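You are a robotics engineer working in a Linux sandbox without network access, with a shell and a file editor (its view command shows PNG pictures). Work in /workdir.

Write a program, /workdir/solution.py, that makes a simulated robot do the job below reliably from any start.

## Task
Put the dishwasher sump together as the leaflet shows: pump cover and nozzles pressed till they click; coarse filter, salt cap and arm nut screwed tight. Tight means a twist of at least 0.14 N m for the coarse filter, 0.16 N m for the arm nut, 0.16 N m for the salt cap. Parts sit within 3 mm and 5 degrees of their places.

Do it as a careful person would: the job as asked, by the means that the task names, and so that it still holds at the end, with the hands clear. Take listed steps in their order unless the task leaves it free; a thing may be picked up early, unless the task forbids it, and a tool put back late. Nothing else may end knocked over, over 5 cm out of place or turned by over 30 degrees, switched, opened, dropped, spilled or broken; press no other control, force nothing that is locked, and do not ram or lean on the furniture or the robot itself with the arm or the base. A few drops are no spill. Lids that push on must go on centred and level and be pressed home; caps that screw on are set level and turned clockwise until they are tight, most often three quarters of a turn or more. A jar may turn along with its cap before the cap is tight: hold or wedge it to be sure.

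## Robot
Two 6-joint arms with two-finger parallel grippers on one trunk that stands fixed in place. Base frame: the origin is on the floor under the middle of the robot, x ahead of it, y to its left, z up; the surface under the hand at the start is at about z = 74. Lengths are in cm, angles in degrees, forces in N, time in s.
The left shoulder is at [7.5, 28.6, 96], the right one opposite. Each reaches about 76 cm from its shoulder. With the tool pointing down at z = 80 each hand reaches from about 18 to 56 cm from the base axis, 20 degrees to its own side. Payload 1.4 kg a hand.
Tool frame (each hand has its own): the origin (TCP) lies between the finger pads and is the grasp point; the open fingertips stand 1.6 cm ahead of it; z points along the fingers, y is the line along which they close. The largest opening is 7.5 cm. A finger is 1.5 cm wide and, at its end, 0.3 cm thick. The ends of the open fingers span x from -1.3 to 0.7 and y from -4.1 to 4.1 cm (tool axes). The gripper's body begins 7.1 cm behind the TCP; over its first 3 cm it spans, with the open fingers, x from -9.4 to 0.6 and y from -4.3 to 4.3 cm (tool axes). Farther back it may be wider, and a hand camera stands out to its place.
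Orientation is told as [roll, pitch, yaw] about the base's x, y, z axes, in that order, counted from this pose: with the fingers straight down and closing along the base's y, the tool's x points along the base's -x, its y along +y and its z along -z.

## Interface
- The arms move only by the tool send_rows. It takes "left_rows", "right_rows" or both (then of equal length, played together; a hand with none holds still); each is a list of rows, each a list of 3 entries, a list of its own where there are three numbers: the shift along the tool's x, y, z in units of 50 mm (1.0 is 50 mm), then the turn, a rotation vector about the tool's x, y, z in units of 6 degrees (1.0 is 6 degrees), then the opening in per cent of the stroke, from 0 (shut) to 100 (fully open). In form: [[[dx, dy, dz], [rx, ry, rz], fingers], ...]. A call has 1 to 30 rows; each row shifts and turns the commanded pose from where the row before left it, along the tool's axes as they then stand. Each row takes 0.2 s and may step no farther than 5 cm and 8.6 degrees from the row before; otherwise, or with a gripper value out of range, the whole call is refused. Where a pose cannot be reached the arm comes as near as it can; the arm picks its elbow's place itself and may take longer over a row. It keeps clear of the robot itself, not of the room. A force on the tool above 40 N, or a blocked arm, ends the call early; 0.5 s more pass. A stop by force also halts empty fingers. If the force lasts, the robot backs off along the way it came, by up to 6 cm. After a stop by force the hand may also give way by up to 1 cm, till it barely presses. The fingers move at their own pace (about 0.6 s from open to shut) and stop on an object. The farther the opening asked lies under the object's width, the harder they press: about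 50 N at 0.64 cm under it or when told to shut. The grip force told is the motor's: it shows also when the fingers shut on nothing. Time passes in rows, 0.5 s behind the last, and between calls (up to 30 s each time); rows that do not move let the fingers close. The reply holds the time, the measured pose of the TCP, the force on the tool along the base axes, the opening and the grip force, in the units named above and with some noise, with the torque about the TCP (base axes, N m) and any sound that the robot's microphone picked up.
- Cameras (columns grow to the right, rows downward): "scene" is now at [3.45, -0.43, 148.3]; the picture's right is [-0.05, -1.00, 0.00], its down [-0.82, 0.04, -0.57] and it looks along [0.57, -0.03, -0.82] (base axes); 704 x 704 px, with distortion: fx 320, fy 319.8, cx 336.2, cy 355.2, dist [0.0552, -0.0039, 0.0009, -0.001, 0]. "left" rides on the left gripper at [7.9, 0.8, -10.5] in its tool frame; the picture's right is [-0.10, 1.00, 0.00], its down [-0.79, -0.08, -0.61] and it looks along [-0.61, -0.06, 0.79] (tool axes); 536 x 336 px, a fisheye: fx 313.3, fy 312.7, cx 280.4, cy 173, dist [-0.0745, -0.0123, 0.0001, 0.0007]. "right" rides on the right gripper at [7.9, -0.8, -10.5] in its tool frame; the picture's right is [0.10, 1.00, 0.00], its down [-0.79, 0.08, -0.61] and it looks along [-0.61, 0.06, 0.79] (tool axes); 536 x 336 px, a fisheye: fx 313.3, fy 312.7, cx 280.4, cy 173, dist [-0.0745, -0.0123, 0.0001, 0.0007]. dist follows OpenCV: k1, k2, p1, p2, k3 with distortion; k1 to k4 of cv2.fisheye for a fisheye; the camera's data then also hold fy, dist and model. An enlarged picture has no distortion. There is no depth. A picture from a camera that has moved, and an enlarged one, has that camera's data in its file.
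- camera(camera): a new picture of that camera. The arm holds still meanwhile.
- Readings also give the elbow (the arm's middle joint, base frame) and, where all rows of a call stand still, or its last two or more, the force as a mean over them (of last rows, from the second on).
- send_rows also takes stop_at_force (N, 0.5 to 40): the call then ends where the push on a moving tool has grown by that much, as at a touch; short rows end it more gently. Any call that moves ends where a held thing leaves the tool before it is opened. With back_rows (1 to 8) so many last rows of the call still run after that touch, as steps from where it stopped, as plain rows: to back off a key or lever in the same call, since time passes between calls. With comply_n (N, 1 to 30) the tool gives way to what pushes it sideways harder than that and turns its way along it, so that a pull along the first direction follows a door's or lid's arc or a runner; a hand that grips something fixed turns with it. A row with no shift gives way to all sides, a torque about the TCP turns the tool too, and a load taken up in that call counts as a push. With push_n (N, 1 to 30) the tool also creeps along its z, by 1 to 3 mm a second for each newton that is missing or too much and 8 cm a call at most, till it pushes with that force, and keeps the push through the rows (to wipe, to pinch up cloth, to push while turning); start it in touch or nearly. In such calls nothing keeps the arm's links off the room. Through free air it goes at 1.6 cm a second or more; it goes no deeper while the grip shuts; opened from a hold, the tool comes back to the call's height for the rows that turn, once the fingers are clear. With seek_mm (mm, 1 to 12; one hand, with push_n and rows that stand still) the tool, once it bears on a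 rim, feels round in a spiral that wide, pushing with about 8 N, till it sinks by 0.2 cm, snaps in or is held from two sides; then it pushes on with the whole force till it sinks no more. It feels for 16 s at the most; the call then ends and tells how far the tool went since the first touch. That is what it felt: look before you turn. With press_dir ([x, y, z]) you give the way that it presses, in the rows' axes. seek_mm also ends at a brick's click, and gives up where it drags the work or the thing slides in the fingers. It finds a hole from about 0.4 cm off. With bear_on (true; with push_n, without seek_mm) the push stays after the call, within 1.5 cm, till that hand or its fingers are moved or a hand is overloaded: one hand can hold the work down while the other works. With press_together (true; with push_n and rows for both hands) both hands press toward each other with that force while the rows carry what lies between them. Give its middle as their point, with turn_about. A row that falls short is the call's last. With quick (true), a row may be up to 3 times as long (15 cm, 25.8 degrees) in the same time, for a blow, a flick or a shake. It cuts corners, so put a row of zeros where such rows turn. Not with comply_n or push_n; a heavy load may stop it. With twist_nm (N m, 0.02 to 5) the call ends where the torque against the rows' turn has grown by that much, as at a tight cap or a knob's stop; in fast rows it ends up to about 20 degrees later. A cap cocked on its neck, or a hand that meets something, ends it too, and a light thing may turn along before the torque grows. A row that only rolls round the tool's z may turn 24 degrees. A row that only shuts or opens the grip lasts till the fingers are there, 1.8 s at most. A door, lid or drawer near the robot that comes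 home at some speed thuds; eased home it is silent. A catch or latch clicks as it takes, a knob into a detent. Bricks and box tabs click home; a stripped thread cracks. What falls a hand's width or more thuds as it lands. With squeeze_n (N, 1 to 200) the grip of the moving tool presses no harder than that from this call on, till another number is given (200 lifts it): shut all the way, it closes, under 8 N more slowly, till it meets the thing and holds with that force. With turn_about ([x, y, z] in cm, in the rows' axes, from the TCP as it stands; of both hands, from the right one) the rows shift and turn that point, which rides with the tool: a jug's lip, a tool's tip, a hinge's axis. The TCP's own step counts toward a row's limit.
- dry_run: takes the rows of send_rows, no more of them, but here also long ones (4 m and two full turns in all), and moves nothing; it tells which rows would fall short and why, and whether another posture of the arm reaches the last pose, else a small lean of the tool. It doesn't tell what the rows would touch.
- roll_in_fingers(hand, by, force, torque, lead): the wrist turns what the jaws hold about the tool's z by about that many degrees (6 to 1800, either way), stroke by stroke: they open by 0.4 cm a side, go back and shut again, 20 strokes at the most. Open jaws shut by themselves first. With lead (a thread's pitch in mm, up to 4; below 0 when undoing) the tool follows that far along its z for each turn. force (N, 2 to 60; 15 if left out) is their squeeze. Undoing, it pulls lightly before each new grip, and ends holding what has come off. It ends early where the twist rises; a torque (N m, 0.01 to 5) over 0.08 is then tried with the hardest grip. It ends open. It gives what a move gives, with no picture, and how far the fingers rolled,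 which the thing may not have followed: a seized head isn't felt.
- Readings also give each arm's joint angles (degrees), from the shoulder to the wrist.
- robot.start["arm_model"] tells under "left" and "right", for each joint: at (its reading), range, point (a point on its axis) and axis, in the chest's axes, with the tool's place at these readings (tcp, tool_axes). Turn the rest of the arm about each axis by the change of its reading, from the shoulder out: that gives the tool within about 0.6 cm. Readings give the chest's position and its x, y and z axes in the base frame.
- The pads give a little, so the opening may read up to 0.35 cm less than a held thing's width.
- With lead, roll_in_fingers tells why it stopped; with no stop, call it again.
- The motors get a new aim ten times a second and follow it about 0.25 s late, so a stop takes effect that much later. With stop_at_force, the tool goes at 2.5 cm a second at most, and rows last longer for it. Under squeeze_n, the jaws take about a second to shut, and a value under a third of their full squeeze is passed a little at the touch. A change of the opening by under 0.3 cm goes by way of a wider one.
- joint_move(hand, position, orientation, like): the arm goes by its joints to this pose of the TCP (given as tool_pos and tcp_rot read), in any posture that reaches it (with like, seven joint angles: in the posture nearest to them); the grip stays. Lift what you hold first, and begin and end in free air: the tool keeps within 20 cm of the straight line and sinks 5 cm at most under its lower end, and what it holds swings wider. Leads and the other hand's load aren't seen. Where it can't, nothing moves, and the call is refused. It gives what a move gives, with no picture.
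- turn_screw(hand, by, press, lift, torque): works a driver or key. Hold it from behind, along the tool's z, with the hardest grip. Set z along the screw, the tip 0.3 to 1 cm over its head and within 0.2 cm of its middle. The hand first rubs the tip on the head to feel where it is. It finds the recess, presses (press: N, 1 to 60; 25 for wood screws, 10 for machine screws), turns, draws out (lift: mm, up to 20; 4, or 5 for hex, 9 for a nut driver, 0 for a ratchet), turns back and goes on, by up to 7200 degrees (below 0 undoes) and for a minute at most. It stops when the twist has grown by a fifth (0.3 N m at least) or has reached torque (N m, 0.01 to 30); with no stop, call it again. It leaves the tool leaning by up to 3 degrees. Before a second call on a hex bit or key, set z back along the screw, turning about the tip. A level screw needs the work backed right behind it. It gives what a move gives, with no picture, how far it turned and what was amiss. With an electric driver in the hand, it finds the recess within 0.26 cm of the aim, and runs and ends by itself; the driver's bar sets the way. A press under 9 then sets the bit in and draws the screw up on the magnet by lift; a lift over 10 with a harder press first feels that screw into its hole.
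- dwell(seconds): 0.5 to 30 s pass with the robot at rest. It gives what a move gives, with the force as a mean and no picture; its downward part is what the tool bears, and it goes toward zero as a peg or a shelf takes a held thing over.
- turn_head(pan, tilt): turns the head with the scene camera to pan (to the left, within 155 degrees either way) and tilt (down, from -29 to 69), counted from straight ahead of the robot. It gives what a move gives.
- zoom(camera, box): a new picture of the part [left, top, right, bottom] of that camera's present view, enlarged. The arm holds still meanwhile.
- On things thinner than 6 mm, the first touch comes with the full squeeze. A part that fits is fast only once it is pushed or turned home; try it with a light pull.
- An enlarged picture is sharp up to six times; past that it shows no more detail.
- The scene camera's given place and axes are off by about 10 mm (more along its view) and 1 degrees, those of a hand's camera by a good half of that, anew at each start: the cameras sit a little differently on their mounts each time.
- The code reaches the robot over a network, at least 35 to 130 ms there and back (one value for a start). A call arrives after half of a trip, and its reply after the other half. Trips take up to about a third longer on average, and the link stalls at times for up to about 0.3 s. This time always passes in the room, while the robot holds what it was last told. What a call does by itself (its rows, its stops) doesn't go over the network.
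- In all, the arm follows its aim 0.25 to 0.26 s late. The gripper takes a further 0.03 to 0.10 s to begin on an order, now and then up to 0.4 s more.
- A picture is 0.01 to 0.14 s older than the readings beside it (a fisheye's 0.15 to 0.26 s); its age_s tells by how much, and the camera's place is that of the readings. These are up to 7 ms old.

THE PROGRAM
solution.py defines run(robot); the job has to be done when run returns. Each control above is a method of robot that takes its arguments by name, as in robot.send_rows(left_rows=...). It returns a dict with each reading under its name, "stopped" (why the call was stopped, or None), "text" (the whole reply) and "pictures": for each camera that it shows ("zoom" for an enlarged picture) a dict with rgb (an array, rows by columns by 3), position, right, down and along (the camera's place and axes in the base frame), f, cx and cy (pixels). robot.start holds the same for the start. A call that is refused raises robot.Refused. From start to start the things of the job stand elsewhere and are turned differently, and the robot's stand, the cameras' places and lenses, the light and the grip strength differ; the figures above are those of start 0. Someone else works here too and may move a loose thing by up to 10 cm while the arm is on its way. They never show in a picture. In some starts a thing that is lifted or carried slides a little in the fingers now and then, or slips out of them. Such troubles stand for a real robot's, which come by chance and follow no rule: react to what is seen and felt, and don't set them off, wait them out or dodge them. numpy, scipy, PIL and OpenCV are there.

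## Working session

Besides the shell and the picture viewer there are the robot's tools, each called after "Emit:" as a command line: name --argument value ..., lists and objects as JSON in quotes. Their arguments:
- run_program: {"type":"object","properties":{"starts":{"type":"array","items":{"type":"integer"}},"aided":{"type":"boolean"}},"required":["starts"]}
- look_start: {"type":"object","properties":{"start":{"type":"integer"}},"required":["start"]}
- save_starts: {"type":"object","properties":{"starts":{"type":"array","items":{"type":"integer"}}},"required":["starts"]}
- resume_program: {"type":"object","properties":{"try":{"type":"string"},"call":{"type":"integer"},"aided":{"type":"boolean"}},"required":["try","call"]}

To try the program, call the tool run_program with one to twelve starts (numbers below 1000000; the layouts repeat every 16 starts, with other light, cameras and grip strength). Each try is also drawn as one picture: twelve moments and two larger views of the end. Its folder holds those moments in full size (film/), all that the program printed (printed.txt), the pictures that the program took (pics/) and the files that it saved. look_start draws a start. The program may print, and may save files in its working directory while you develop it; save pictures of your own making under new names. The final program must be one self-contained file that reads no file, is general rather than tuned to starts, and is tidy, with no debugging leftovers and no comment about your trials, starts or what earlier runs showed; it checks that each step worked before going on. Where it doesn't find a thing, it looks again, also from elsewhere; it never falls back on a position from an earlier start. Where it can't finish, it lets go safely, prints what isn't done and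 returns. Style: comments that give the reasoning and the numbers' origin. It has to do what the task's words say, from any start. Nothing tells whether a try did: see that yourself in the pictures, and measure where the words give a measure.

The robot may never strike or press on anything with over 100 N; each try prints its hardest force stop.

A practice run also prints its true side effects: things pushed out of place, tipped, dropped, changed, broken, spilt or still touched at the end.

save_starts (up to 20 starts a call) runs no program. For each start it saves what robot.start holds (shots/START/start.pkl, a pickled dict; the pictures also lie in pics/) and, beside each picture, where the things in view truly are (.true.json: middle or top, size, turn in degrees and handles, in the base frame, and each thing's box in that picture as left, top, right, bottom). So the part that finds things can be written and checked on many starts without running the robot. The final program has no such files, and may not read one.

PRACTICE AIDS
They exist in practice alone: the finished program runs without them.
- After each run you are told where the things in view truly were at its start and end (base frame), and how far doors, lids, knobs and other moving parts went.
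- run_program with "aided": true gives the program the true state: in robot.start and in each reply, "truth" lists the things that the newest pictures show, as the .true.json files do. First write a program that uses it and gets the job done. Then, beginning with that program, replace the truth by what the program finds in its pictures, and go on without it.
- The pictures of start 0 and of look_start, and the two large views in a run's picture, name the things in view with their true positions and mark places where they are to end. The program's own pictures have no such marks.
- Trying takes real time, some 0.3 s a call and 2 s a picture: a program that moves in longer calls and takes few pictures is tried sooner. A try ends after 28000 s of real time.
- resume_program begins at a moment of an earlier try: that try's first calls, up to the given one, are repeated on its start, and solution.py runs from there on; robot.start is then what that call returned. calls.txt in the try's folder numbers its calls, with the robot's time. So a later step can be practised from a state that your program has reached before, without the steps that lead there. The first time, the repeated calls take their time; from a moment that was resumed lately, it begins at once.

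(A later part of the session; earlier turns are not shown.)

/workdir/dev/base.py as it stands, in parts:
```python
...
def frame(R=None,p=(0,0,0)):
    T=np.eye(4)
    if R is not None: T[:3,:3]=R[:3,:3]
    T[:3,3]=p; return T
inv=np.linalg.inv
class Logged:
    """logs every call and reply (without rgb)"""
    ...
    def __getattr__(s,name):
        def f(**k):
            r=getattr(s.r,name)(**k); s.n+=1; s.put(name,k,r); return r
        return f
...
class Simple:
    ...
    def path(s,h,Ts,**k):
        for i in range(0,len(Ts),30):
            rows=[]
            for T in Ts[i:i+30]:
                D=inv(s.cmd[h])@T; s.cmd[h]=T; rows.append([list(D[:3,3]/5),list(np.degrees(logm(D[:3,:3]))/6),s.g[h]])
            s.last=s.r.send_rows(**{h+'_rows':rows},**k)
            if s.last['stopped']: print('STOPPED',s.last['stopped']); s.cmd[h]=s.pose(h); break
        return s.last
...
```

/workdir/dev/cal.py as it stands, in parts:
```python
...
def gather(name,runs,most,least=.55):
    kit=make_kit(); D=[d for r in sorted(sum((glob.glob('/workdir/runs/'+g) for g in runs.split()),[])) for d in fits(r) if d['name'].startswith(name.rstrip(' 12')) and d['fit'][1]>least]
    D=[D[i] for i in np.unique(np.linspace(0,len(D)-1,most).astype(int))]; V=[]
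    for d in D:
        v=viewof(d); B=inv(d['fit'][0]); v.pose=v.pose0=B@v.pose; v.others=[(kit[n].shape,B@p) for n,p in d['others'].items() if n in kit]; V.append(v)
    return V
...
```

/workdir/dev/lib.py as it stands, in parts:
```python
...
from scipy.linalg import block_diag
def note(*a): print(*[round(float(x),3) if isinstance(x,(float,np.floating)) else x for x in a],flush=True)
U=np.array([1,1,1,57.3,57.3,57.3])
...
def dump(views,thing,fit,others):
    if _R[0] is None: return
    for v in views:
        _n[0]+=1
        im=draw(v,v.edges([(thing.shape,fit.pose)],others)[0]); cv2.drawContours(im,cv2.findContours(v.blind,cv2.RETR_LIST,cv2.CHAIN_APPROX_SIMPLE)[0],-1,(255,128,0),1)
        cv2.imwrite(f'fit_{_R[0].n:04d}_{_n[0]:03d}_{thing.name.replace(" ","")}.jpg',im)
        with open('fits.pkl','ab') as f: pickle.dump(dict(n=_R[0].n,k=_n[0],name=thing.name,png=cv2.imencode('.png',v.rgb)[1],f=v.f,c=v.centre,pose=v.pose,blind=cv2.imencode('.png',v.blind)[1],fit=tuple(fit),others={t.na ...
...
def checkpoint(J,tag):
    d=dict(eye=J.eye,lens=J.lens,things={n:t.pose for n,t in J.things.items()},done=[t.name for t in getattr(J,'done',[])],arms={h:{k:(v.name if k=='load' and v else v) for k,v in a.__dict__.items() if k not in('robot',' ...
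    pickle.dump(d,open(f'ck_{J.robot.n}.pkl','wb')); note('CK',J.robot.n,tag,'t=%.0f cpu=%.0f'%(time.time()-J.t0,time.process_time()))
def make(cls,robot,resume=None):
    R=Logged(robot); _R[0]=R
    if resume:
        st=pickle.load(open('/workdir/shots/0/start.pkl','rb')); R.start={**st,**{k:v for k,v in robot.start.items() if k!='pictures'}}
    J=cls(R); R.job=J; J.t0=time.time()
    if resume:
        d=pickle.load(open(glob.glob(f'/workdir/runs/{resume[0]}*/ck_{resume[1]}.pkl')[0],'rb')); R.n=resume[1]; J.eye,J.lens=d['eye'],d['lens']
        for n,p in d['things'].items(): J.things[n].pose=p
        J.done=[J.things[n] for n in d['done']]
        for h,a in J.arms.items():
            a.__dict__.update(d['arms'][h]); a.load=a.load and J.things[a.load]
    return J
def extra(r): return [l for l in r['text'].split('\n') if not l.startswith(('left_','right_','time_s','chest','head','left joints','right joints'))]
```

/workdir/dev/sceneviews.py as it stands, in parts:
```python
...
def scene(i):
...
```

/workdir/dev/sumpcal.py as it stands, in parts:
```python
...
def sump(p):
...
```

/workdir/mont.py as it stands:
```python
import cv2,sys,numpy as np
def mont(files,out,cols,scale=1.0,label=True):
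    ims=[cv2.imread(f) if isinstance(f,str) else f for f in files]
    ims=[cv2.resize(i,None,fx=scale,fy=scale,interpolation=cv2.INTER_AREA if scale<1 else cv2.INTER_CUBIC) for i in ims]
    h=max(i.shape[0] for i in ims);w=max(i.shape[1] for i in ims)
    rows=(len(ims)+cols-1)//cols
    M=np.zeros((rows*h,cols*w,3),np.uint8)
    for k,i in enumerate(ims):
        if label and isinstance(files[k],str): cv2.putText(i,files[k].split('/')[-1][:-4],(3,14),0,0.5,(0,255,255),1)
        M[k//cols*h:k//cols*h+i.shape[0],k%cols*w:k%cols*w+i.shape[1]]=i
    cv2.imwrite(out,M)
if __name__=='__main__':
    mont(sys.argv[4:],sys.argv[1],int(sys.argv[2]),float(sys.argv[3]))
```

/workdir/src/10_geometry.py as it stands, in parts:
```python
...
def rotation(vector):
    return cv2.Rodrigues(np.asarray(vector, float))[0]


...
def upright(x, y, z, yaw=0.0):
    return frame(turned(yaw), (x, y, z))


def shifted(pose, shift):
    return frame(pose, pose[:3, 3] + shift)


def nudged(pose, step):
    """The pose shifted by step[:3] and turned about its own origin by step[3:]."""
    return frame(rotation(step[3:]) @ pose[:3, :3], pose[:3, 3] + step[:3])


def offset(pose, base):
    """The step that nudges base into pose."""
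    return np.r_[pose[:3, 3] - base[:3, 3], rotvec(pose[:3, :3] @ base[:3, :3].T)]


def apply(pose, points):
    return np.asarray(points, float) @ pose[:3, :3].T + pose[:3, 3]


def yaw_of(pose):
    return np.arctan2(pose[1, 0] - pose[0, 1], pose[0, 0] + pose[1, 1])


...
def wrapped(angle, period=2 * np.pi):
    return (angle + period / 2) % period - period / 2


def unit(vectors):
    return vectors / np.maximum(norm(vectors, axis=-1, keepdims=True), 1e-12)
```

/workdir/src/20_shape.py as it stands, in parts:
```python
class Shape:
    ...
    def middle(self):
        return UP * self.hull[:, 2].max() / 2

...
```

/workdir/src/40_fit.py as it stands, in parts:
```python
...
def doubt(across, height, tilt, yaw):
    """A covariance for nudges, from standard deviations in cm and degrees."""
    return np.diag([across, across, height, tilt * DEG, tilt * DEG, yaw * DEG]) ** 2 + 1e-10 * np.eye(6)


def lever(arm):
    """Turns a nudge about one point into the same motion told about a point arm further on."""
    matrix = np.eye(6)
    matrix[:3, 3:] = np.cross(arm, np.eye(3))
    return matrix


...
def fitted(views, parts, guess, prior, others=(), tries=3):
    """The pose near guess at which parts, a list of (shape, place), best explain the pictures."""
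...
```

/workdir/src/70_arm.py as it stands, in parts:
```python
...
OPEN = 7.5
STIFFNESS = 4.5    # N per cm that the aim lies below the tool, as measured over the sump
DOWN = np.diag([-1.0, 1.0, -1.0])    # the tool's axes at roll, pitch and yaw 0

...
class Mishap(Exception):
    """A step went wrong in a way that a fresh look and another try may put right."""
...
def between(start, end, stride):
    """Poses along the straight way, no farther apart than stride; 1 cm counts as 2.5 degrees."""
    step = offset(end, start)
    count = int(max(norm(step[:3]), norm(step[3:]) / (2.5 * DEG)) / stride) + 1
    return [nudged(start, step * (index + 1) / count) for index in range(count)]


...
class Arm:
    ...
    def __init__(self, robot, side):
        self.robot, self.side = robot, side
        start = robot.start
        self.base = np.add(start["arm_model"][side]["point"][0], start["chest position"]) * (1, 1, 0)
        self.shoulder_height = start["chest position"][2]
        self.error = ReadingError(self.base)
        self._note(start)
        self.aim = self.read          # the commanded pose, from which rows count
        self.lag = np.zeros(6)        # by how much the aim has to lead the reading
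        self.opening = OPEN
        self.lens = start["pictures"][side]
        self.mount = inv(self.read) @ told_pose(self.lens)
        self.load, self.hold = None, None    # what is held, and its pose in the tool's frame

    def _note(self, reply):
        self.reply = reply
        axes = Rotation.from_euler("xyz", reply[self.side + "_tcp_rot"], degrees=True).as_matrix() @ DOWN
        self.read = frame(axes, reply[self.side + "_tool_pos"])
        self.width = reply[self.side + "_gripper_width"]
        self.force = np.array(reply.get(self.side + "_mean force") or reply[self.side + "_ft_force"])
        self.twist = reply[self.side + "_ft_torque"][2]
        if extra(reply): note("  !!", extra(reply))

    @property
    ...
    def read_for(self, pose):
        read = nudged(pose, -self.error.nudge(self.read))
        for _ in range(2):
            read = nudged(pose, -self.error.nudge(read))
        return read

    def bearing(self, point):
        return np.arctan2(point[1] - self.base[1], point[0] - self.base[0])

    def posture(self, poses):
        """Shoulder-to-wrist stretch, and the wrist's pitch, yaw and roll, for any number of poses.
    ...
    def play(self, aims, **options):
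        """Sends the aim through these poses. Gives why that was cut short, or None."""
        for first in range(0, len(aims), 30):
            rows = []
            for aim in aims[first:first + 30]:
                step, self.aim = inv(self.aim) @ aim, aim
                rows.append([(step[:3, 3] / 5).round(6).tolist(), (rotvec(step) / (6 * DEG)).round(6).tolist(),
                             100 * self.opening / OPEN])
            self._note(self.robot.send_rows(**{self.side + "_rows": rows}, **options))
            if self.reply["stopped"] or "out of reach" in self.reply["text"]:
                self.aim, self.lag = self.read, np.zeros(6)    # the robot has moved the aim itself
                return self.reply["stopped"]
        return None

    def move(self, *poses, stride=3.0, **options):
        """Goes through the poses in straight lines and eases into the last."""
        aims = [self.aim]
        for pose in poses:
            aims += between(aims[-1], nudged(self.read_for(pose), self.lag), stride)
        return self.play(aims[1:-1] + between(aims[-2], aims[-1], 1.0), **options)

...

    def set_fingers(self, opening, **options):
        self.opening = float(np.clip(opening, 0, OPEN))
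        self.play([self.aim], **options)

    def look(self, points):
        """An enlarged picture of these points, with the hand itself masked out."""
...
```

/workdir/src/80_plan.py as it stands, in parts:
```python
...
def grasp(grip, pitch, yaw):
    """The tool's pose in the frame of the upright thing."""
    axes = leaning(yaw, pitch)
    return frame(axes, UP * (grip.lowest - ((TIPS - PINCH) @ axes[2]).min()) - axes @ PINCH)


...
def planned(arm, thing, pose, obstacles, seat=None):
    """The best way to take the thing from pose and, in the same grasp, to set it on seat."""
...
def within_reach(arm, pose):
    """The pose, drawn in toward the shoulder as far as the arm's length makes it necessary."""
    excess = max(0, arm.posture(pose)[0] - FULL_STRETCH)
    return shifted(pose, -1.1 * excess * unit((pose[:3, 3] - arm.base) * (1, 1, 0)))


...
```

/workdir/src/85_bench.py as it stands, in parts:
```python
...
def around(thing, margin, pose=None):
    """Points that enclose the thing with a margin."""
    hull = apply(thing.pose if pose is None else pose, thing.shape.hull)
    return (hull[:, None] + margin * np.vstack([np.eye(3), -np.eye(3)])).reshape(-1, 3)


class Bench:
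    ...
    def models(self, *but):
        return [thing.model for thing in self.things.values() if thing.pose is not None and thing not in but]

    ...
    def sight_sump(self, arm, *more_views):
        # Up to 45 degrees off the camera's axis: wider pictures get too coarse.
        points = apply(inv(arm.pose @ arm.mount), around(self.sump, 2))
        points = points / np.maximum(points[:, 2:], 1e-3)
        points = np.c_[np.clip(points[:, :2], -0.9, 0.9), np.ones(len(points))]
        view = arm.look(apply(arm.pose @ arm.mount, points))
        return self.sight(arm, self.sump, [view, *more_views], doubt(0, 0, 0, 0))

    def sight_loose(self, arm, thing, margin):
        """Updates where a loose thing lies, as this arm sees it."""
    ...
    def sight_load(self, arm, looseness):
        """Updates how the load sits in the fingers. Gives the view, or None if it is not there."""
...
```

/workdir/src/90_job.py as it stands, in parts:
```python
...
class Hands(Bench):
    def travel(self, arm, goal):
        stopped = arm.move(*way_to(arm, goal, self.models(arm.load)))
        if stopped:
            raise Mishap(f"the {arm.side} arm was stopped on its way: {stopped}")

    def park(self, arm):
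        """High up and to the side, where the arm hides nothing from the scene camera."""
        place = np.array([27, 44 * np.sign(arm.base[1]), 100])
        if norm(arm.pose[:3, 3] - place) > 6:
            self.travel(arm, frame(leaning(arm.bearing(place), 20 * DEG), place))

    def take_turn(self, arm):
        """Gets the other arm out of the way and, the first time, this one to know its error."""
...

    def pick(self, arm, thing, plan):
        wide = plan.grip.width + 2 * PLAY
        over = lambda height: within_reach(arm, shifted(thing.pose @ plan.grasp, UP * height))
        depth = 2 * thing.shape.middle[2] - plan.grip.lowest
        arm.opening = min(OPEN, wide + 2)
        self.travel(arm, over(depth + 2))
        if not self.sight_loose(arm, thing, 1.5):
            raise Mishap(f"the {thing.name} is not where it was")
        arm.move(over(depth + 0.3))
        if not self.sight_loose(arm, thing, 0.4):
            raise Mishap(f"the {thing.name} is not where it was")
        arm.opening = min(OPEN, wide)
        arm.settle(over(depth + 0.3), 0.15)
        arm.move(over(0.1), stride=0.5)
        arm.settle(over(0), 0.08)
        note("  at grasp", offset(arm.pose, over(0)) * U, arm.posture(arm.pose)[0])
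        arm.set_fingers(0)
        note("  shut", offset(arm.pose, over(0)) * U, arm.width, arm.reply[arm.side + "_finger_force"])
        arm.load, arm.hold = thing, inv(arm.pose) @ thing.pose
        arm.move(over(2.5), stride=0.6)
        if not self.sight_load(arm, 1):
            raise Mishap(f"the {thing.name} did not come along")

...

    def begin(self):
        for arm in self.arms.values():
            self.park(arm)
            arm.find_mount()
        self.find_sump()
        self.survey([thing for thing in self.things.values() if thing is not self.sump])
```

```bash
cd /workdir && python - <<'E'
s=open('src/70_arm.py').read()
s=s.replace('''STIFFNESS = 4.5    # N per cm that the aim lies below the tool, as measured over the sump
''','''JOINTS = (0, 1, 3, 4, 5, 6)    # of the seven readings, the third is always zero
JOINT_STIFFNESS = 100 * np.array([80, 80, 80, 10, 10, 10])    # N cm per radian, from pressing on the sump
''')
s=s.replace('''        self.base = np.add(start["arm_model"][side]["point"][0], start["chest position"]) * (1, 1, 0)
        self.shoulder_height = start["chest position"][2]
''','''        self.links, self.chest = start["arm_model"][side], np.array(start["chest position"])
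        self.base = (self.chest + self.links["point"][0]) * (1, 1, 0)
''').replace("self.shoulder_height","self.chest[2]")
s=s.replace('''        self.opening = OPEN
        self.lens''','''        self.thrust = np.zeros(6)     # by how much more it leads in order to press down
        self.opening = OPEN
        self.lens''')
s=s.replace('''        if extra(reply): note("  !!", extra(reply))
''','''        if extra(reply): note("  !!", extra(reply), [k for k in reply if 'sound' in k])
''')
s=s.replace('''self.aim, self.lag = self.read, np.zeros(6)    # the robot has moved the aim itself''','''# The robot has then set the aim back to about where the tool is.
                self.aim, self.lag, self.thrust = self.read, np.zeros(6), np.zeros(6)''')
a=s.index('    def move(self'); b=s.index('    def set_fingers')
s=s[:a]+'''    def give(self):
        """The lead of the aim at which the fingertips press straight down with 1 N.

        The wrist is much softer than the shoulder, so merely aiming lower would also push outward."""
        moved, columns = np.eye(4), []
        for joint in JOINTS:
            axis, point = moved[:3, :3] @ self.links["axis"][joint], apply(moved, self.links["point"][joint])
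            columns.append(np.r_[np.cross(axis, self.read[:3, 3] - self.chest - point), axis])
            turn = rotation(axis * DEG * (self.reply[self.side + "_joint angles"][joint] - self.links["at"][joint]))
            moved = frame(turn, point - turn @ point) @ moved
        down = -self.read[:3, :3] @ self.pose[2, :3]
        torques = np.array(columns) @ np.r_[down, np.cross(self.read[:3, :3] @ PINCH, down)]
        return torques / JOINT_STIFFNESS @ columns

    def move(self, *poses, stride=3.0, push=0.0, rest=0, **options):
        """Goes through the poses in straight lines, eases into the last and stays for rest rows."""
        self.thrust = push * self.give()
        aims = [self.aim]
        for pose in poses:
            aims += between(aims[-1], nudged(self.read_for(pose), self.lag + self.thrust), stride)
        return self.play(aims[1:-1] + between(aims[-2], aims[-1], 1.0) + rest * aims[-1:], **options)

    def make_up(self, point, across=0.8, height=0.7, turn=0.3):
        """Lets later moves make up these shares of what the last one missed by at the point.

        Part of each miss is chance, and a turn of the hand reverses joints, whose friction then
        upsets the place: so less than the whole is made up, and least of the turn."""
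        to_point = lever(point - self.pose[:3, 3])
        miss = to_point @ (offset(self.aim, self.read) - self.thrust - self.lag)
        self.lag += inv(to_point) @ (miss * (across, across, height, turn, turn, turn))
        most = np.repeat((1.2, 2.5 * DEG), 3)    # more than this is no friction but something in the way
        self.lag = np.clip(self.lag, -most, most)

'''+s[b:]
open('src/70_arm.py','w').write(s)

s=open('src/90_job.py').read()
a=s.index('    def pick('); b=s.index('    def begin')
s=s[:a]+'''    def take_hold(self, arm, thing, grip, held_at, squeeze=200):
        wide = grip.width + 2 * PLAY
        over = lambda height: within_reach(arm, shifted(thing.pose @ held_at, UP * height))
        depth = 2 * thing.shape.middle[2] - grip.lowest
        arm.opening = min(OPEN, wide + 2)
        self.travel(arm, over(depth + 2))
        for margin, height in ((1.5, depth + 0.6), (0.4, min(depth, 0.5))):
            if not self.sight_loose(arm, thing, margin):
                raise Mishap(f"the {thing.name} is not where it was")
            arm.make_up(thing.centre, turn=0.7 if margin > 1 else 0.3)
            arm.opening = min(OPEN, wide + (2 if margin > 1 else 0))
            arm.move(over(height), stride=0.3)
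        for _ in range(4):
            arm.make_up(thing.centre)
            arm.move(over(0), stride=0.15, rest=1)
            if norm(offset(arm.pose, over(0))[:3]) < 0.12:
                break
        note("  at grasp", _, offset(arm.pose, over(0)) * U, arm.posture(arm.pose)[0])
        arm.set_fingers(0, squeeze_n=squeeze)
        note("  shut", offset(arm.pose, over(0)) * U, arm.width, arm.reply[arm.side + "_finger_force"])
        arm.load, arm.hold = thing, inv(arm.pose) @ thing.pose

    def pick(self, arm, thing, plan):
        self.take_hold(arm, thing, plan.grip, plan.grasp)
        arm.move(within_reach(arm, shifted(arm.pose, UP * 2.5)), stride=0.6)
        if not self.sight_load(arm, 1):
            raise Mishap(f"the {thing.name} did not come along")

    def align(self, arm, looseness):
        view = self.sight_load(arm, looseness)
        if not view:
            raise Mishap(f"the {arm.load.name} is no longer in the fingers")
        self.sight_sump(arm, view)
        return view

    def sink(self, arm, seat, height, turn=0.3):
        """One stage of the way down the seat's axis. Gives the height that the load got to."""
        arm.make_up((arm.pose @ arm.hold)[:3, 3], turn=turn)
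        drop = (arm.pose @ arm.hold)[2, 3] - seat[2, 3] - height
        arm.move(shifted(seat, UP * height) @ inv(arm.hold), stride=np.clip(drop / 4, 0.08, 0.5))
        note("   sink %.2f" % height, offset(arm.pose @ arm.hold, seat) * U, arm.lag * U)
        return (arm.pose @ arm.hold)[2, 3] - seat[2, 3]

    def feel(self, arm, seat, gate, past):
        """Slides the load round in a widening spiral, bearing lightly on the rim, until it drops in."""
        for lap in range(5):
            height = (arm.pose @ arm.hold)[2, 3] - seat[2, 3]
            if height < past:
                return True
            steps = np.arange(12) + 1
            ring = (0.08 + 0.12 * (lap + steps / 12)) * np.array([np.cos(steps * 60 * DEG), np.sin(steps * 60 * DEG), 0 * steps])
            arm.move(*[shifted(seat, aside + UP * height) @ inv(arm.hold) for aside in (*ring.T, 0)], push=2.5, rest=1)
            note("   lap", lap, offset(arm.pose @ arm.hold, seat) * U, arm.force)
        return (arm.pose @ arm.hold)[2, 3] - seat[2, 3] < past

    def lower(self, arm, seat, gates, mate=None):
        self.travel(arm, shifted(seat, UP * (gates[0] + 3)) @ inv(arm.hold))
        self.align(arm, 1)
        for gate in gates:
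            for above, turn in ((2, 0.8), (1.3, 0.7), (0.8, 0.3)):
                if (arm.pose @ arm.hold)[2, 3] - seat[2, 3] > gate + above + 0.2:
                    self.sink(arm, seat, gate + above, turn)
            view = self.align(arm, 0.3)
            if mate and gate == gates[0]:
                fit = fitted([view, arm.look(around(mate, .5))], [(mate.shape, np.eye(4))], mate.pose, doubt(0.1, 0.05, .3, 2), self.models(mate))
                note("  mate", fit.quality, fit.count, offset(fit.pose, mate.pose) * U, (inv(self.sump.pose) @ fit.pose)[:3, 3])
                dump([view], mate, fit, self.models(mate))
                if 'nozzle' in mate.name:
                    seat[:2, 3] = (fit.pose @ inv(mate.pose) @ seat)[:2, 3]; mate.pose = fit.pose
            for above in (0.5, 0.25, -0.4):
                self.sink(arm, seat, max(gate + above, 0))
            note("  gate", gate, self.feel(arm, seat, gate, max(gate - 0.25, 0.15)))
        if gates[-1] > 1.2:
            self.sink(arm, seat, 0.1)

    def press(self, arm, seat, forces):
        for force in forces:
            height = (arm.pose @ arm.hold)[2, 3] - seat[2, 3]
            arm.make_up(seat[:3, 3], 0.5, 0, 0.5)
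            arm.move(shifted(seat, UP * height) @ inv(arm.hold), push=force, stride=0.3, rest=3)
            note("   press", force, offset(arm.pose @ arm.hold, seat) * U, arm.force)
            if 'click' in arm.reply['text']:
                break

    def ease_off(self, arm):
        arm.lag = np.zeros(6)
        arm.move(arm.pose, stride=0.8)

    def stroke(self, arm, seat):
        """Turns the held part clockwise as far as the hand easily goes."""
        while True:
            pose = arm.pose
            left = wrapped(yaw_of(pose @ frame(DOWN)) - arm.bearing(seat[:3, 3])) + 48 * DEG
            if left < 4 * DEG:
                return False
            load = pose @ arm.hold
            goal = upright(*seat[:2, 3], load[2, 3], yaw_of(load) - min(left, 16 * DEG))
            stopped = arm.move(goal @ inv(arm.hold), push=4, stride=0.8, twist_nm=0.25, rest=2)
            note("   turn", offset(arm.pose @ arm.hold, shifted(goal, UP * (seat[2, 3] - goal[2, 3]))) * U, arm.force, arm.reply[arm.side + '_ft_torque'], arm.width)
            if stopped:
                return True

    def screw(self, arm, seat):
        thing = arm.load
        for count in range(16):
            tight = self.stroke(arm, seat)
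            note("  stroke", count, truth(self.robot.camera(camera=arm.side), thing))
            if tight:
                return
            self.sight_sump(arm)
            thing.pose = upright(*seat[:2, 3], arm.load.pose[2, 3], yaw_of(arm.load.pose))
            self.ease_off(arm)
            arm.set_fingers(arm.width + 2 * PLAY)
            arm.load = None
            yaw, grip = arm.bearing(seat[:3, 3]) + 48 * DEG - yaw_of(thing.pose), thing.grips[0]
            if thing.period:
                quarters = np.floor((yaw + 7 * DEG) / (np.pi / 2))
                yaw, grip = quarters * np.pi / 2, thing.grips[1 - int(quarters % 2)]
                self.take_hold(arm, thing, grip, grasp(grip, 30 * DEG, yaw))
            else:
                goal = thing.pose @ grasp(grip, 26 * DEG, yaw)
                arm.move(shifted(goal, UP * 0.4))
                self.sight_sump(arm)
                arm.make_up(thing.centre, turn=0.7)
                arm.move(goal, stride=0.15)
                arm.set_fingers(0)
                arm.load, arm.hold = thing, inv(arm.pose) @ thing.pose

    def let_go(self, arm, seat):
        thing = arm.load
        self.ease_off(arm)
        arm.set_fingers(arm.width + 2 * PLAY)
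        seat = upright(*seat[:3, 3], yaw_of(arm.pose @ arm.hold))
        thing.pose, arm.load = seat, None
        arm.move(shifted(arm.pose, UP * 4), stride=0.8)
        view = arm.look(around(thing, 0.8))
        self.sight_sump(arm, view)
        fit = fitted([view], [(thing.shape, np.eye(4))], seat, doubt(0.2, 0.4, 2, 3), self.models(thing))
        dump([view], thing, fit, self.models(thing))
        note("SEATED", thing.name, fit.quality, offset(fit.pose, seat) * U, unit(seat[:3, 3] - view.pose[:3, 3]), truth(self.robot.last, thing))
        thing.pose = fit.pose

'''+s[b:]
open('src/90_job.py','w').write(s)

s=open('dev/lib.py').read()
s=s.replace("for x in a],flush=True)","for x in a],flush=True,file=_F[0])").replace("def note(*a)","_F=[None]\ndef note(*a)")
s=s.replace("R=Logged(robot); _R[0]=R","R=Logged(robot); _R[0]=R; _F[0]=open('notes.txt','w')")
s=s.replace("'left joints','right joints'","'left joints','right joints','stops so far'")
s+='''
def truth(r,thing):
    T=[t for t in r.get("truth",[]) if thing.name.startswith(t["name"])]
    if thing.pose is not None: T=sorted(T,key=lambda t:norm(t['centre']-thing.centre))[:1]
    return [(t["centre"], t["foot_top_z"], t["tilt"], t["yaw"]) for t in T]
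'''
open('dev/lib.py','w').write(s)
s=open('dev/base.py').read().replace("s.n+=1; s.put","s.last=r; s.n+=1; s.put"); open('dev/base.py','w').write(s)
E
cat > solution.py <<'E'
import sys; sys.path.insert(0,'/workdir/dev')
from lib import *
def run(robot):
    J=make(Hands,robot); J.begin(); T=J.things; T['flat sieve'].pose=shifted(T['flat sieve'].pose,(-.5,-.2,1.3))
    L=[('valve ball',(*BALL_SEAT,1.6),[.1],[2],None),('pump impeller',(*PUMP,1.2),[1.6],[2],None),('pump cover',(*PUMP,1.6),[.75],range(4,33,4),None),('flat sieve',(*STUD,DECK),[7.9,3.7],[2],None),('fine filter',(*STUD,1.2),[5.2,.67],[2],'flat sieve'),('coarse filter',(*STUD,1.5),[5.7,1.3],[4],'fine filter'),
    ('salt cap',(*NECK,5.3),[1.27],[4],None),('thrust ring',(*SPINDLE,8.87),[4.26,3],[2],None),('nozzle arm',(*SPINDLE,9.67),[3.46,2.2],[2],None),('arm nut',(*SPINDLE,11.85),[1.3],[4],None)]
    L+=[(n,(x,0,.64),[.7],range(4,33,4),'nozzle arm') for n,x in (('yellow nozzle 1',8.4),('green nozzle 1',4.7),('yellow nozzle 2',-8.4),('green nozzle 2',-4.7))]
    L=L[1:6] if T['pump cover'].pose[0,3]<58 else L[6:]
    for n,s,gates,f,mate in L:
        k=T[n]; a=J.arms['left' if k.pose[1,3]>0 else 'right']; J.take_turn(a); checkpoint(J,n)
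        pl=planned(a,k,k.pose,J.models(k),(upright(*T[mate].pose[:3,3],yaw_of(T[mate].pose)) if mate=='nozzle arm' else J.sump.pose)@upright(*s))
        if not pl.grip: note('NOPLAN',n); continue
        note('PLAN',n,pl.cost,np.arccos(-pl.grasp[2,2])/DEG); J.pick(a,k,pl)
        J.lower(a,pl.seat,gates,T.get(mate)); J.press(a,pl.seat,f); J.align(a,.3); note('  final',offset(a.pose@a.hold,pl.seat)*U,truth(J.robot.last,k)); checkpoint(J,n+' down')
        if n in('coarse filter','salt cap','arm nut'): J.screw(a,pl.seat); checkpoint(J,n+' screwed')
        J.let_go(a,pl.seat)
    J.park(a)
E
python - <<'E'
import json,glob,numpy as np
for i in range(16):
    d=json.load(open(glob.glob(f'/workdir/shots/{i}/pics/*scene.true.json')[0])); d=d if isinstance(d,list) else d['things']; o=[]
    for t in d:
        if t['name'] in('pump cover','fine filter','coarse filter','salt cap','nozzle arm'): c=t['centre']; o.append('%s x%.0f r%.0f/%.0f'%(t['name'][:6],c[0],np.hypot(c[0]-6,abs(c[1])-30),t['yaw']))
    print(i,*o,sep=' | ')
E
```

```text
0 | fine f x61 r57/-69 | nozzle x62 r56/-97 | pump c x54 r48/-100 | coarse x69 r64/-91 | salt c x70 r64/-96
1 | fine f x57 r54/-103 | nozzle x60 r55/-68 | pump c x60 r54/-88 | coarse x57 r52/-60 | salt c x70 r67/-90
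2 | fine f x60 r56/-102 | nozzle x63 r57/-83 | pump c x66 r60/-64 | coarse x55 r49/-107 | salt c x63 r62/-65
3 | fine f x61 r57/-93 | nozzle x65 r59/-86 | pump c x73 r68/-105 | coarse x57 r51/-72 | salt c x67 r64/-72
4 | fine f x61 r58/-90 | nozzle x61 r55/-118 | pump c x58 r53/-103 | coarse x51 r48/-110 | salt c x67 r64/-68
5 | fine f x57 r54/-102 | nozzle x60 r54/-92 | pump c x75 r69/-105 | coarse x70 r66/-114 | salt c x68 r64/-124
6 | fine f x62 r58/-58 | nozzle x56 r51/-123 | pump c x59 r54/-86 | coarse x51 r46/-51 | salt c x64 r62/-82
7 | fine f x65 r62/-61 | nozzle x62 r56/-98 | pump c x60 r54/-108 | coarse x56 r51/-126 | salt c x65 r62/-100
8 | fine f x67 r63/-110 | nozzle x61 r55/-91 | pump c x73 r68/-81 | coarse x57 r53/-124 | salt c x70 r65/-62
9 | fine f x63 r60/-118 | nozzle x62 r56/-82 | pump c x68 r62/-80 | coarse x58 r53/-81 | salt c x69 r66/-79
10 | fine f x64 r61/-84 | nozzle x57 r52/-91 | pump c x62 r56/-85 | coarse x65 r60/-104 | salt c x73 r69/-106
11 | fine f x62 r60/-93 | nozzle x62 r56/-103 | pump c x61 r55/-62 | coarse x69 r63/-105 | salt c x52 r52/-94
12 | fine f x60 r56/-58 | nozzle x60 r54/-90 | pump c x66 r60/-64 | coarse x73 r69/-80 | salt c x69 r67/-91
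13 | fine f x64 r62/-61 | nozzle x63 r57/-120 | pump c x56 r50/-109 | coarse x52 r48/-89 | salt c x64 r60/-69
14 | fine f x49 r46/-104 | nozzle x57 r51/-91 | pump c x58 r52/-104 | coarse x65 r60/-101 | salt c x59 r59/-73
15 | fine f x65 r64/-81 | nozzle x58 r52/-91 | pump c x70 r64/-124 | coarse x59 r53/-130 | salt c x74 r69/-105
```

```bash
cd /workdir && sed -i "s/if T\['pump cover'\].pose\[0,3\]<58/if T['salt cap'].pose[0,3]>63/" solution.py && python -c "import solution"
```

```text
(no output)
```

Emit:
run_program --starts '[4,1,11,14]' --aided true

```text
start 4: the program crashed; ended at 397 s after 218 calls; force stops 0; side effects: su coarse is still touched; picture: runs/015_start4/film.png
truly, at the start (base frame, cm): pump impeller middle [42.5, -31.7, 76.3], turned -90.0 degrees; valve ball middle [42.4, -46.9, 76.0], turned 0.0 degrees; flat sieve middle [37.3, 24.5, 76.0], turned -101.0 degrees; fine filter middle [61.3, 12.1, 77.0], turned -90.0 degrees; thrust ring middle [42.5, -37.1, 75.7], turned -90.0 degrees; nozzle arm middle [60.9, -32.0, 75.0], turned -118.0 degrees; pump cover middle [58.4, 25.0, 75.5], turned -103.0 degrees; coarse filter middle [50.7, 13.7, 77.6], turned -110.0 degrees; arm nut middle [42.4, -42.3, 76.0], turned -90.0 degrees; yellow nozzle middle [35.9, -41.3, 75.6], turned -90.0 degrees; green nozzle middle [36.0, -31.3, 75.6], turned -90.0 degrees; green nozzle middle [35.9, -46.3, 75.6], turned -90.0 degrees; yellow nozzle middle [36.0, -36.3, 75.6], turned -90.0 degrees; salt cap middle [67.2, -49.1, 74.9], turned -68.0 degrees; peg board middle [39.9, -38.9, 74.9], turned -90.0 degrees; sieve rest middle [37.6, 25.7, 74.7], turned -101.0 degrees
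truly, at the end (base frame, cm): valve ball middle [42.4, -46.9, 76.0], turned 0.0 degrees; flat sieve middle [48.8, -4.0, 79.8], turned -89.0 degrees; fine filter middle [48.3, -4.5, 78.5], turned -103.0 degrees; thrust ring middle [42.5, -37.1, 75.7], turned -90.0 degrees; nozzle arm middle [60.9, -32.0, 75.0], turned -118.0 degrees; coarse filter middle [48.2, -4.4, 82.2], turned -84.0 degrees; arm nut middle [42.4, -42.3, 76.0], turned -90.0 degrees; yellow nozzle middle [35.9, -41.3, 75.6], turned -90.0 degrees; green nozzle middle [36.0, -31.3, 75.6], turned -90.0 degrees; green nozzle middle [35.9, -46.3, 75.6], turned -90.0 degrees; yellow nozzle middle [36.0, -36.3, 75.6], turned -90.0 degrees; salt cap middle [67.2, -49.1, 74.9], turned -68.0 degrees; peg board middle [39.9, -38.9, 74.9], turned -90.0 degrees; sump leaflet middle [80.0, 6.1, 87.3], turned -95.0 degrees; sieve rest middle [37.6, 25.7, 74.7], turned -101.0 degrees
Traceback (most recent call last):
  File "solution.py", line 15, in run
    if n in('coarse filter','salt cap','arm nut'): J.screw(a,pl.seat); checkpoint(J,n+' screwed')
                                                   ~~~~~~~^^^^^^^^^^^
  File "/workdir/src/90_job.py", line 153, in screw
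    self.take_hold(arm, thing, grip, grasp(grip, 30 * DEG, yaw))
    ~~~~~~~~~~~~~~^^^^^^^^^^^^^^^^^^^^^^^^^^^^^^^^^^^^^^^^^^^^^^
  File "/workdir/src/90_job.py", line 43, in take_hold
    raise Mishap(f"the {thing.name} is not where it was")
lib.Mishap: the coarse filter is not where it was

start 1: the program crashed; ended at 346 s after 185 calls; force stops 0; side effects: none; picture: runs/015_start1/film.png
truly, at the start (base frame, cm): pump impeller middle [38.2, -27.7, 76.3], turned -54.0 degrees; valve ball middle [47.1, -40.0, 76.0], turned 36.0 degrees; flat sieve middle [39.1, 18.4, 76.0], turned -80.0 degrees; fine filter middle [56.9, 11.4, 77.0], turned -103.0 degrees; thrust ring middle [41.3, -32.1, 75.7], turned -54.0 degrees; nozzle arm middle [60.3, -36.1, 75.0], turned -68.0 degrees; pump cover middle [60.2, 35.3, 75.5], turned -88.0 degrees; coarse filter middle [56.9, 19.6, 77.6], turned -60.0 degrees; arm nut middle [44.4, -36.3, 76.0], turned -54.0 degrees; yellow nozzle middle [38.6, -39.4, 75.6], turned -54.0 degrees; green nozzle middle [32.7, -31.3, 75.6], turned -54.0 degrees; green nozzle middle [41.5, -43.4, 75.6], turned -54.0 degrees; yellow nozzle middle [35.7, -35.3, 75.6], turned -54.0 degrees; salt cap middle [69.7, -50.4, 74.9], turned -90.0 degrees; peg board middle [40.4, -35.0, 74.9], turned -54.0 degrees; brass thumb nut middle [44.5, 49.5, 75.7], turned -90.0 degrees
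truly, at the end (base frame, cm): pump impeller middle [51.2, 1.8, 76.2], turned -26.0 degrees; valve ball middle [47.1, -40.0, 76.0], turned 36.0 degrees; flat sieve middle [49.1, -4.0, 79.8], turned -90.0 degrees; fine filter middle [48.6, -3.6, 82.3], turned -138.0 degrees; thrust ring middle [41.3, -32.1, 75.7], turned -54.0 degrees; nozzle arm middle [60.3, -36.1, 75.0], turned -68.0 degrees; pump cover middle [51.2, 1.8, 77.3], turned -89.0 degrees; coarse filter middle [51.1, 14.3, 77.6], turned 104.0 degrees; arm nut middle [44.4, -36.3, 76.0], turned -54.0 degrees; yellow nozzle middle [38.6, -39.4, 75.6], turned -54.0 degrees; green nozzle middle [32.7, -31.3, 75.6], turned -54.0 degrees; green nozzle middle [41.5, -43.4, 75.6], turned -54.0 degrees; yellow nozzle middle [35.7, -35.3, 75.6], turned -54.0 degrees; salt cap middle [69.7, -50.4, 74.9], turned -90.0 degrees; sieve rest middle [38.8, 19.7, 74.7], turned -80.0 degrees; sump leaflet middle [75.8, -2.3, 87.3], turned -89.0 degrees
Traceback (most recent call last):
  File "solution.py", line 13, in run
    note('PLAN',n,pl.cost,np.arccos(-pl.grasp[2,2])/DEG); J.pick(a,k,pl)
                                                          ~~~~~~^^^^^^^^
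  File "/workdir/src/90_job.py", line 61, in pick
    raise Mishap(f"the {thing.name} did not come along")
lib.Mishap: the coarse filter did not come along

start 11: the program crashed; ended at 928 s after 515 calls; force stops 1, the hardest at 40 N; side effects: none; picture: runs/015_start11/film.png
truly, at the start (base frame, cm): pump impeller middle [35.2, -29.8, 76.3], turned -53.0 degrees; valve ball middle [44.4, -42.0, 76.0], turned 37.0 degrees; flat sieve middle [42.5, 22.0, 76.0], turned -120.0 degrees; fine filter middle [62.1, 9.1, 77.0], turned -93.0 degrees; thrust ring middle [38.5, -34.1, 75.7], turned -53.0 degrees; nozzle arm middle [62.2, -35.5, 75.0], turned -103.0 degrees; pump cover middle [60.6, 28.2, 75.5], turned -62.0 degrees; coarse filter middle [69.1, 23.8, 77.6], turned -105.0 degrees; arm nut middle [41.6, -38.3, 76.0], turned -53.0 degrees; yellow nozzle middle [35.9, -41.5, 75.6], turned -53.0 degrees; green nozzle middle [29.9, -33.5, 75.6], turned -53.0 degrees; green nozzle middle [38.9, -45.5, 75.6], turned -53.0 degrees; yellow nozzle middle [32.9, -37.5, 75.6], turned -53.0 degrees; salt cap middle [51.8, -53.7, 74.9], turned -94.0 degrees; peg board middle [37.6, -37.1, 74.9], turned -53.0 degrees; sieve rest middle [43.1, 23.1, 74.7], turned -120.0 degrees
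truly, at the end (base frame, cm): pump impeller middle [35.1, -29.8, 76.3], turned -53.0 degrees; valve ball middle [44.2, -42.0, 76.0], turned 37.0 degrees; flat sieve middle [42.5, 22.0, 76.0], turned -120.0 degrees; fine filter middle [62.1, 9.1, 77.0], turned -93.0 degrees; thrust ring middle [50.8, -10.8, 83.4], turned -30.0 degrees; nozzle arm middle [50.8, -10.8, 84.8], turned -105.0 degrees; pump cover middle [60.6, 28.2, 75.5], turned -62.0 degrees; coarse filter middle [69.1, 23.8, 77.6], turned -105.0 degrees; arm nut middle [50.8, -10.8, 87.0], turned -39.0 degrees; yellow nozzle middle [53.0, -2.6, 85.4], turned 0.0 degrees; green nozzle middle [29.8, -33.4, 75.6], turned -53.0 degrees; green nozzle middle [38.8, -45.5, 75.6], turned -53.0 degrees; yellow nozzle middle [32.8, -37.5, 75.6], turned -53.0 degrees; salt cap middle [45.0, -17.8, 80.2], turned 146.0 degrees; peg board middle [37.5, -37.1, 74.9], turned -53.0 degrees; marker ball middle [42.0, 55.0, 76.5], turned -90.0 degrees
Traceback (most recent call last):
  File "solution.py", line 13, in run
    note('PLAN',n,pl.cost,np.arccos(-pl.grasp[2,2])/DEG); J.pick(a,k,pl)
                                                          ~~~~~~^^^^^^^^
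  File "/workdir/src/90_job.py", line 61, in pick
    raise Mishap(f"the {thing.name} did not come along")
lib.Mishap: the green nozzle 1 did not come along

start 14: the program ran to its end; ended at 714 s after 401 calls; force stops 0; side effects: none; picture: runs/015_start14/film.png
truly, at the start (base frame, cm): pump impeller middle [38.9, -31.5, 76.3], turned -53.0 degrees; valve ball middle [48.1, -43.6, 76.0], turned 37.0 degrees; flat sieve middle [37.2, 18.1, 76.0], turned -92.0 degrees; fine filter middle [49.4, 15.9, 77.0], turned -104.0 degrees; thrust ring middle [42.1, -35.8, 75.7], turned -53.0 degrees; nozzle arm middle [56.6, -35.8, 75.0], turned -91.0 degrees; pump cover middle [58.4, 30.1, 75.5], turned -104.0 degrees; coarse filter middle [65.0, 21.2, 77.6], turned -101.0 degrees; arm nut middle [45.3, -40.0, 76.0], turned -53.0 degrees; yellow nozzle middle [39.6, -43.2, 75.6], turned -53.0 degrees; green nozzle middle [33.5, -35.2, 75.6], turned -53.0 degrees; green nozzle middle [42.6, -47.2, 75.6], turned -53.0 degrees; yellow nozzle middle [36.5, -39.2, 75.6], turned -53.0 degrees; salt cap middle [58.6, -56.0, 74.9], turned -73.0 degrees; sieve rest middle [37.2, 19.4, 74.7], turned -92.0 degrees; brass thumb nut middle [44.5, 49.5, 75.7], turned -90.0 degrees
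truly, at the end (base frame, cm): pump impeller middle [38.8, -31.5, 76.3], turned -53.0 degrees; valve ball middle [48.0, -43.6, 76.0], turned 37.0 degrees; flat sieve middle [37.2, 18.1, 76.0], turned -92.0 degrees; fine filter middle [49.4, 15.9, 77.0], turned -104.0 degrees; thrust ring middle [50.8, -10.8, 83.4], turned -63.0 degrees; nozzle arm middle [50.8, -10.8, 84.8], turned 148.0 degrees; pump cover middle [58.4, 30.1, 75.5], turned -104.0 degrees; coarse filter middle [65.0, 21.2, 77.6], turned -101.0 degrees; arm nut middle [48.0, -10.2, 76.8], turned -40.0 degrees; yellow nozzle middle [49.1, -19.5, 80.2], turned -14.0 degrees; green nozzle middle [48.6, -6.2, 76.0], turned -92.0 degrees; green nozzle middle [49.9, -15.9, 80.2], turned 34.0 degrees; yellow nozzle middle [46.7, -5.0, 76.2], turned 2.0 degrees; salt cap middle [45.0, -17.8, 80.2], turned 153.0 degrees; marker ball middle [42.0, 55.0, 76.5], turned -90.0 degrees; brass thumb nut middle [44.5, 49.5, 75.7], turned -90.0 degrees
```

```bash
cd /workdir; cat > dev/n.py <<'E'
"""n.py run from to [exclude-regex]: compact view of notes"""
import sys,re,glob
L=open(glob.glob('/workdir/runs/'+sys.argv[1]+'/notes.txt')[0]).read().split('\n')
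on=False
for l in L:
    if not on and re.search(sys.argv[2],l): on=True
    elif on and re.search(sys.argv[3],l): print(l); break
    if on and not (len(sys.argv)>4 and re.search(sys.argv[4],l)):
        if l.strip().startswith('sink'): l=l[:l.index(']')+1]
        print(re.sub(r'\b0\.(?=\d)','.',re.sub(r' +',' ',l)).replace('[ ','[').replace(' ]',']').replace('-0. ','0 ').replace(' 0. ',' 0 ').strip()[:230])
E
python dev/n.py 015_start1 'PLAN' XXX 'load |sight sump|CK|shut'
```

```text
PLAN pump impeller 2.296 27.0
sight pump impeller .834 246 [.01 -.5 .07 -.5 -.37 -0.]
sight pump impeller .788 247 [-.06 .04 .05 -.24 -.03 0.]
at grasp 2 [-.08 -.06 -.06 -.04 .05 -.06] 22.954
sink 3.60 [-.01 -.09 3.58 -.07 .14 .03]
sink 2.90 [.07 -.07 3.02 -.02 .05 .02]
sink 2.40 [-.09 -.02 2.36 -.05 .27 .07]
sink 2.10 [0. .06 1.99 .11 .07 .15]
sink 1.85 [0. .05 1.85 .16 -.02 .15]
sink 1.20 [.02 .02 1.53 .09 -.07 .1]
lap 0 [-.08 -.09 .5 -.24 .31 -.04] [1.1 1. .1]
gate 1.6 True
sink .10 [-.03 -.02 .53 -.27 .18 -.09]
press 2 [-.08 -.08 .39 -.26 .18 .01] [.44 .2 .09]
final [-.06 -.03 .41 -1.29 .78 .17] [([51.2, 1.8, 76.6], [75.6, 77.6], 0, -25.0)]
SEATED pump impeller .743 [-.01 .01 .02 .26 -.27 -0.] [.59 .38 -.71] [([51.2, 1.8, 76.2], [75.2, 77.2], 0, -26.0)]
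!! ['left hand out of reach, approached as far as the arm can: row 15 (row 15: joint 4 at its end (1 is at the shoulder); short by 1.1 cm and 1.0 degrees)'] []
PLAN pump cover 2.089 27.0
sight pump cover .839 417 [.72 -.11 -.24 .17 .64 1.75]
sight pump cover .786 410 [-.03 -.1 .03 .17 .34 -1.34]
at grasp 3 [.2 .03 .09 .24 -1.16 .02] 45.385
sink 2.75 [-.37 .06 2.42 .28 .44 .13]
sink 2.05 [.12 -.16 2.01 -.07 -.17 .14]
sink 1.55 [-.01 -.06 1.61 -.07 -.17 .14]
sink 1.25 [-.05 -.1 1.32 -.13 0 .03]
sink 1.00 [0 -.15 1.11 -.22 -.21 .09]
sink .35 [.1 .11 .43 -.14 -.21 .04]
gate .75 True
!! ['heard: snap'] []
press 4 [0. .05 .08 .02 .19 -.06] [2.12 -1.8 3.58]
press 8 [-.11 .01 -.07 .11 .39 -.21] [-1.69 .9 9.3]
press 12 [-.21 -.01 -.19 .28 .79 -.21] [-5.12 3.09 14.81]
press 16 [-.24 .01 -.32 .45 1.19 -.21] [-3.73 1.89 20.82]
press 20 [-.34 -.05 -.44 .63 1.6 -.31] [-7. 4.53 26.28]
!! ['stopped in row 9 (left hand): the arm was blocked; the commanded pose is now the measured one'] []
press 24 [-.16 -.11 .08 .55 1.2 .03] [-1.4 1.5 4.4]
!! ['stopped in row 18 (left hand): the arm was blocked; the commanded pose is now the measured one'] []
press 28 [-.23 -.13 .07 .89 2.4 -.07] [.7 -.5 4.9]
!! ['stopped in row 18 (left hand): the arm was blocked; the commanded pose is now the measured one'] []
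press 32 [-.24 -.1 .04 .98 2.9 .08] [-.5 .6 4.8]
final [-.03 -.02 .17 .05 .62 .29] [([51.2, 1.8, 77.3], [75.8, 78.9], 0, -89.0)]
SEATED pump cover .822 [-.01 -.02 .18 -.18 .56 .82] [.68 -.01 -.73] [([51.2, 1.8, 77.3], [75.8, 78.9], 0, -89.0)]
PLAN flat sieve 1.424 27.0
sight flat sieve .843 1160 [-.02 -.33 -.04 -.46 .31 -.16]
sight flat sieve .836 1111 [-.07 -.1 .02 -.11 .29 -.01]
at grasp 0 [0 0 -.1 -.08 .23 -.03] 26.118
sink 9.20 [-.13 -.03 8.33 .71 .94 .06]
sink 8.40 [-.24 .01 7.62 .57 .7 -.11]
sink 8.15 [-.04 -.04 7.31 .38 .19 .07]
sink 7.50 [0 .03 6.66 .22 .16 .03]
gate 7.9 True
sink 5.70 [-.06 .03 4.99 -.17 -.13 .08]
sink 4.50 [-.03 -.01 4.16 -.45 -.32 .03]
sink 4.20 [-.04 -.14 3.55 -.33 -.23 .17]
sink 3.95 [-.01 -.02 3.36 -.28 -.17 .27]
sink 3.30 [-.03 -.01 3.09 -.35 -.38 .01]
gate 3.7 True
sink .10 [-.01 -.03 .17 -.29 -.4 -.12]
press 2 [-.01 .05 .03 -.25 .2 -.1] [-2.17 1.6 1.7]
final [-.07 .05 .19 .17 -.67 -.34] [([49.0, -3.9, 79.9], [79.2, 80.5], 1, -90.0)]
SEATED flat sieve .851 [-.13 -.03 .06 .27 .47 .73] [.59 -.51 -.62] [([48.9, -4.0, 79.8], [79.2, 80.4], 0, -90.0)]
PLAN fine filter 2.843 27.0
sight fine filter .873 443 [-.09 .14 .03 .24 .87 -0.]
sight fine filter .842 439 [.01 .11 0 .18 .42 .02]
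at grasp 3 [-.05 .03 -.44 .25 .31 -.25] 45.716
sink 7.20 [-.08 -.01 6.88 .29 .38 -.12]
sink 6.50 [.03 -.03 6.15 .26 .21 -.05]
mate .613 1003 [0. .03 -.1 .12 .64 -.07] [-2.75 -.62 5.16]
sink 5.70 [-.11 .02 5.21 .33 .39 .03]
sink 5.45 [.05 .07 5.22 .2 .24 .13]
sink 4.80 [.26 -.16 5.15 -.43 -.4 .08]
lap 0 [.25 -.11 5.08 -.36 -.32 .08] [-1.5 -.4 3.1]
lap 1 [.22 -.14 5.08 -.43 -.26 .03] [.9 -2. 2.9]
lap 2 [.21 -.15 5.08 -.5 -.2 -.01] [1.2 -2.4 3.9]
lap 3 [.25 -.12 5.09 -.44 -.13 .09] [3. -3.6 5.5]
lap 4 [.2 -.19 5.11 -.37 -.18 .03] [1.9 -2.8 4.1]
gate 5.2 False
sink 2.67 [.25 -.4 4.97 -1.17 -1.31 -.13]
sink 1.97 [.34 -.29 4.8 -1.54 -1.64 .03]
sink 1.47 [.3 -.37 4.76 -1.66 -1.79 -.07]
sink 1.17 [.31 -.36 5.17 -1.83 -2.3 -.1]
sink .92 [.31 -.35 5.16 -1.7 -2.28 -.05]
sink .27 [.31 -.35 5.11 -1.76 -2.22 -.1]
lap 0 [.31 -.21 5.35 -.63 -.95 -.02] [-1.8 .9 8.6]
lap 1 [.32 -.19 5.39 -.51 -.66 .03] [2.8 -1.6 9.4]
lap 2 [.3 -.2 5.38 -.44 -.58 .04] [1. -.9 8.7]
lap 3 [.33 -.14 5.36 -.44 -.72 .18] [.8 -.3 8.1]
lap 4 [.3 -.17 5.36 -.44 -.71 -.12] [.5 -1.3 8.6]
gate .67 False
press 2 [.29 -.17 5.36 -.44 -.71 -.12] [-3.06 2.48 6.06]
final [.37 -.31 5.27 -.52 -.74 -.11] [([48.9, -4.9, 83.3], [80.2, 86.4], 2, -113.0)]
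SEATED fine filter .335 [-.25 .05 -.23 -1.67 -2.77 -.04] [.39 -.33 -.86] [([47.8, -4.0, 82.4], [78.2, 86.5], 28, -118.0)]
PLAN coarse filter 4.206 33.0
sight coarse filter .624 310 [.54 .33 -.19 -.43 .29 -.04]
sight coarse filter .572 311 [-.06 -.05 0 -.23 .3 .24]
at grasp 3 [.01 -.05 -.15 .04 .1 -0.] 44.382
```

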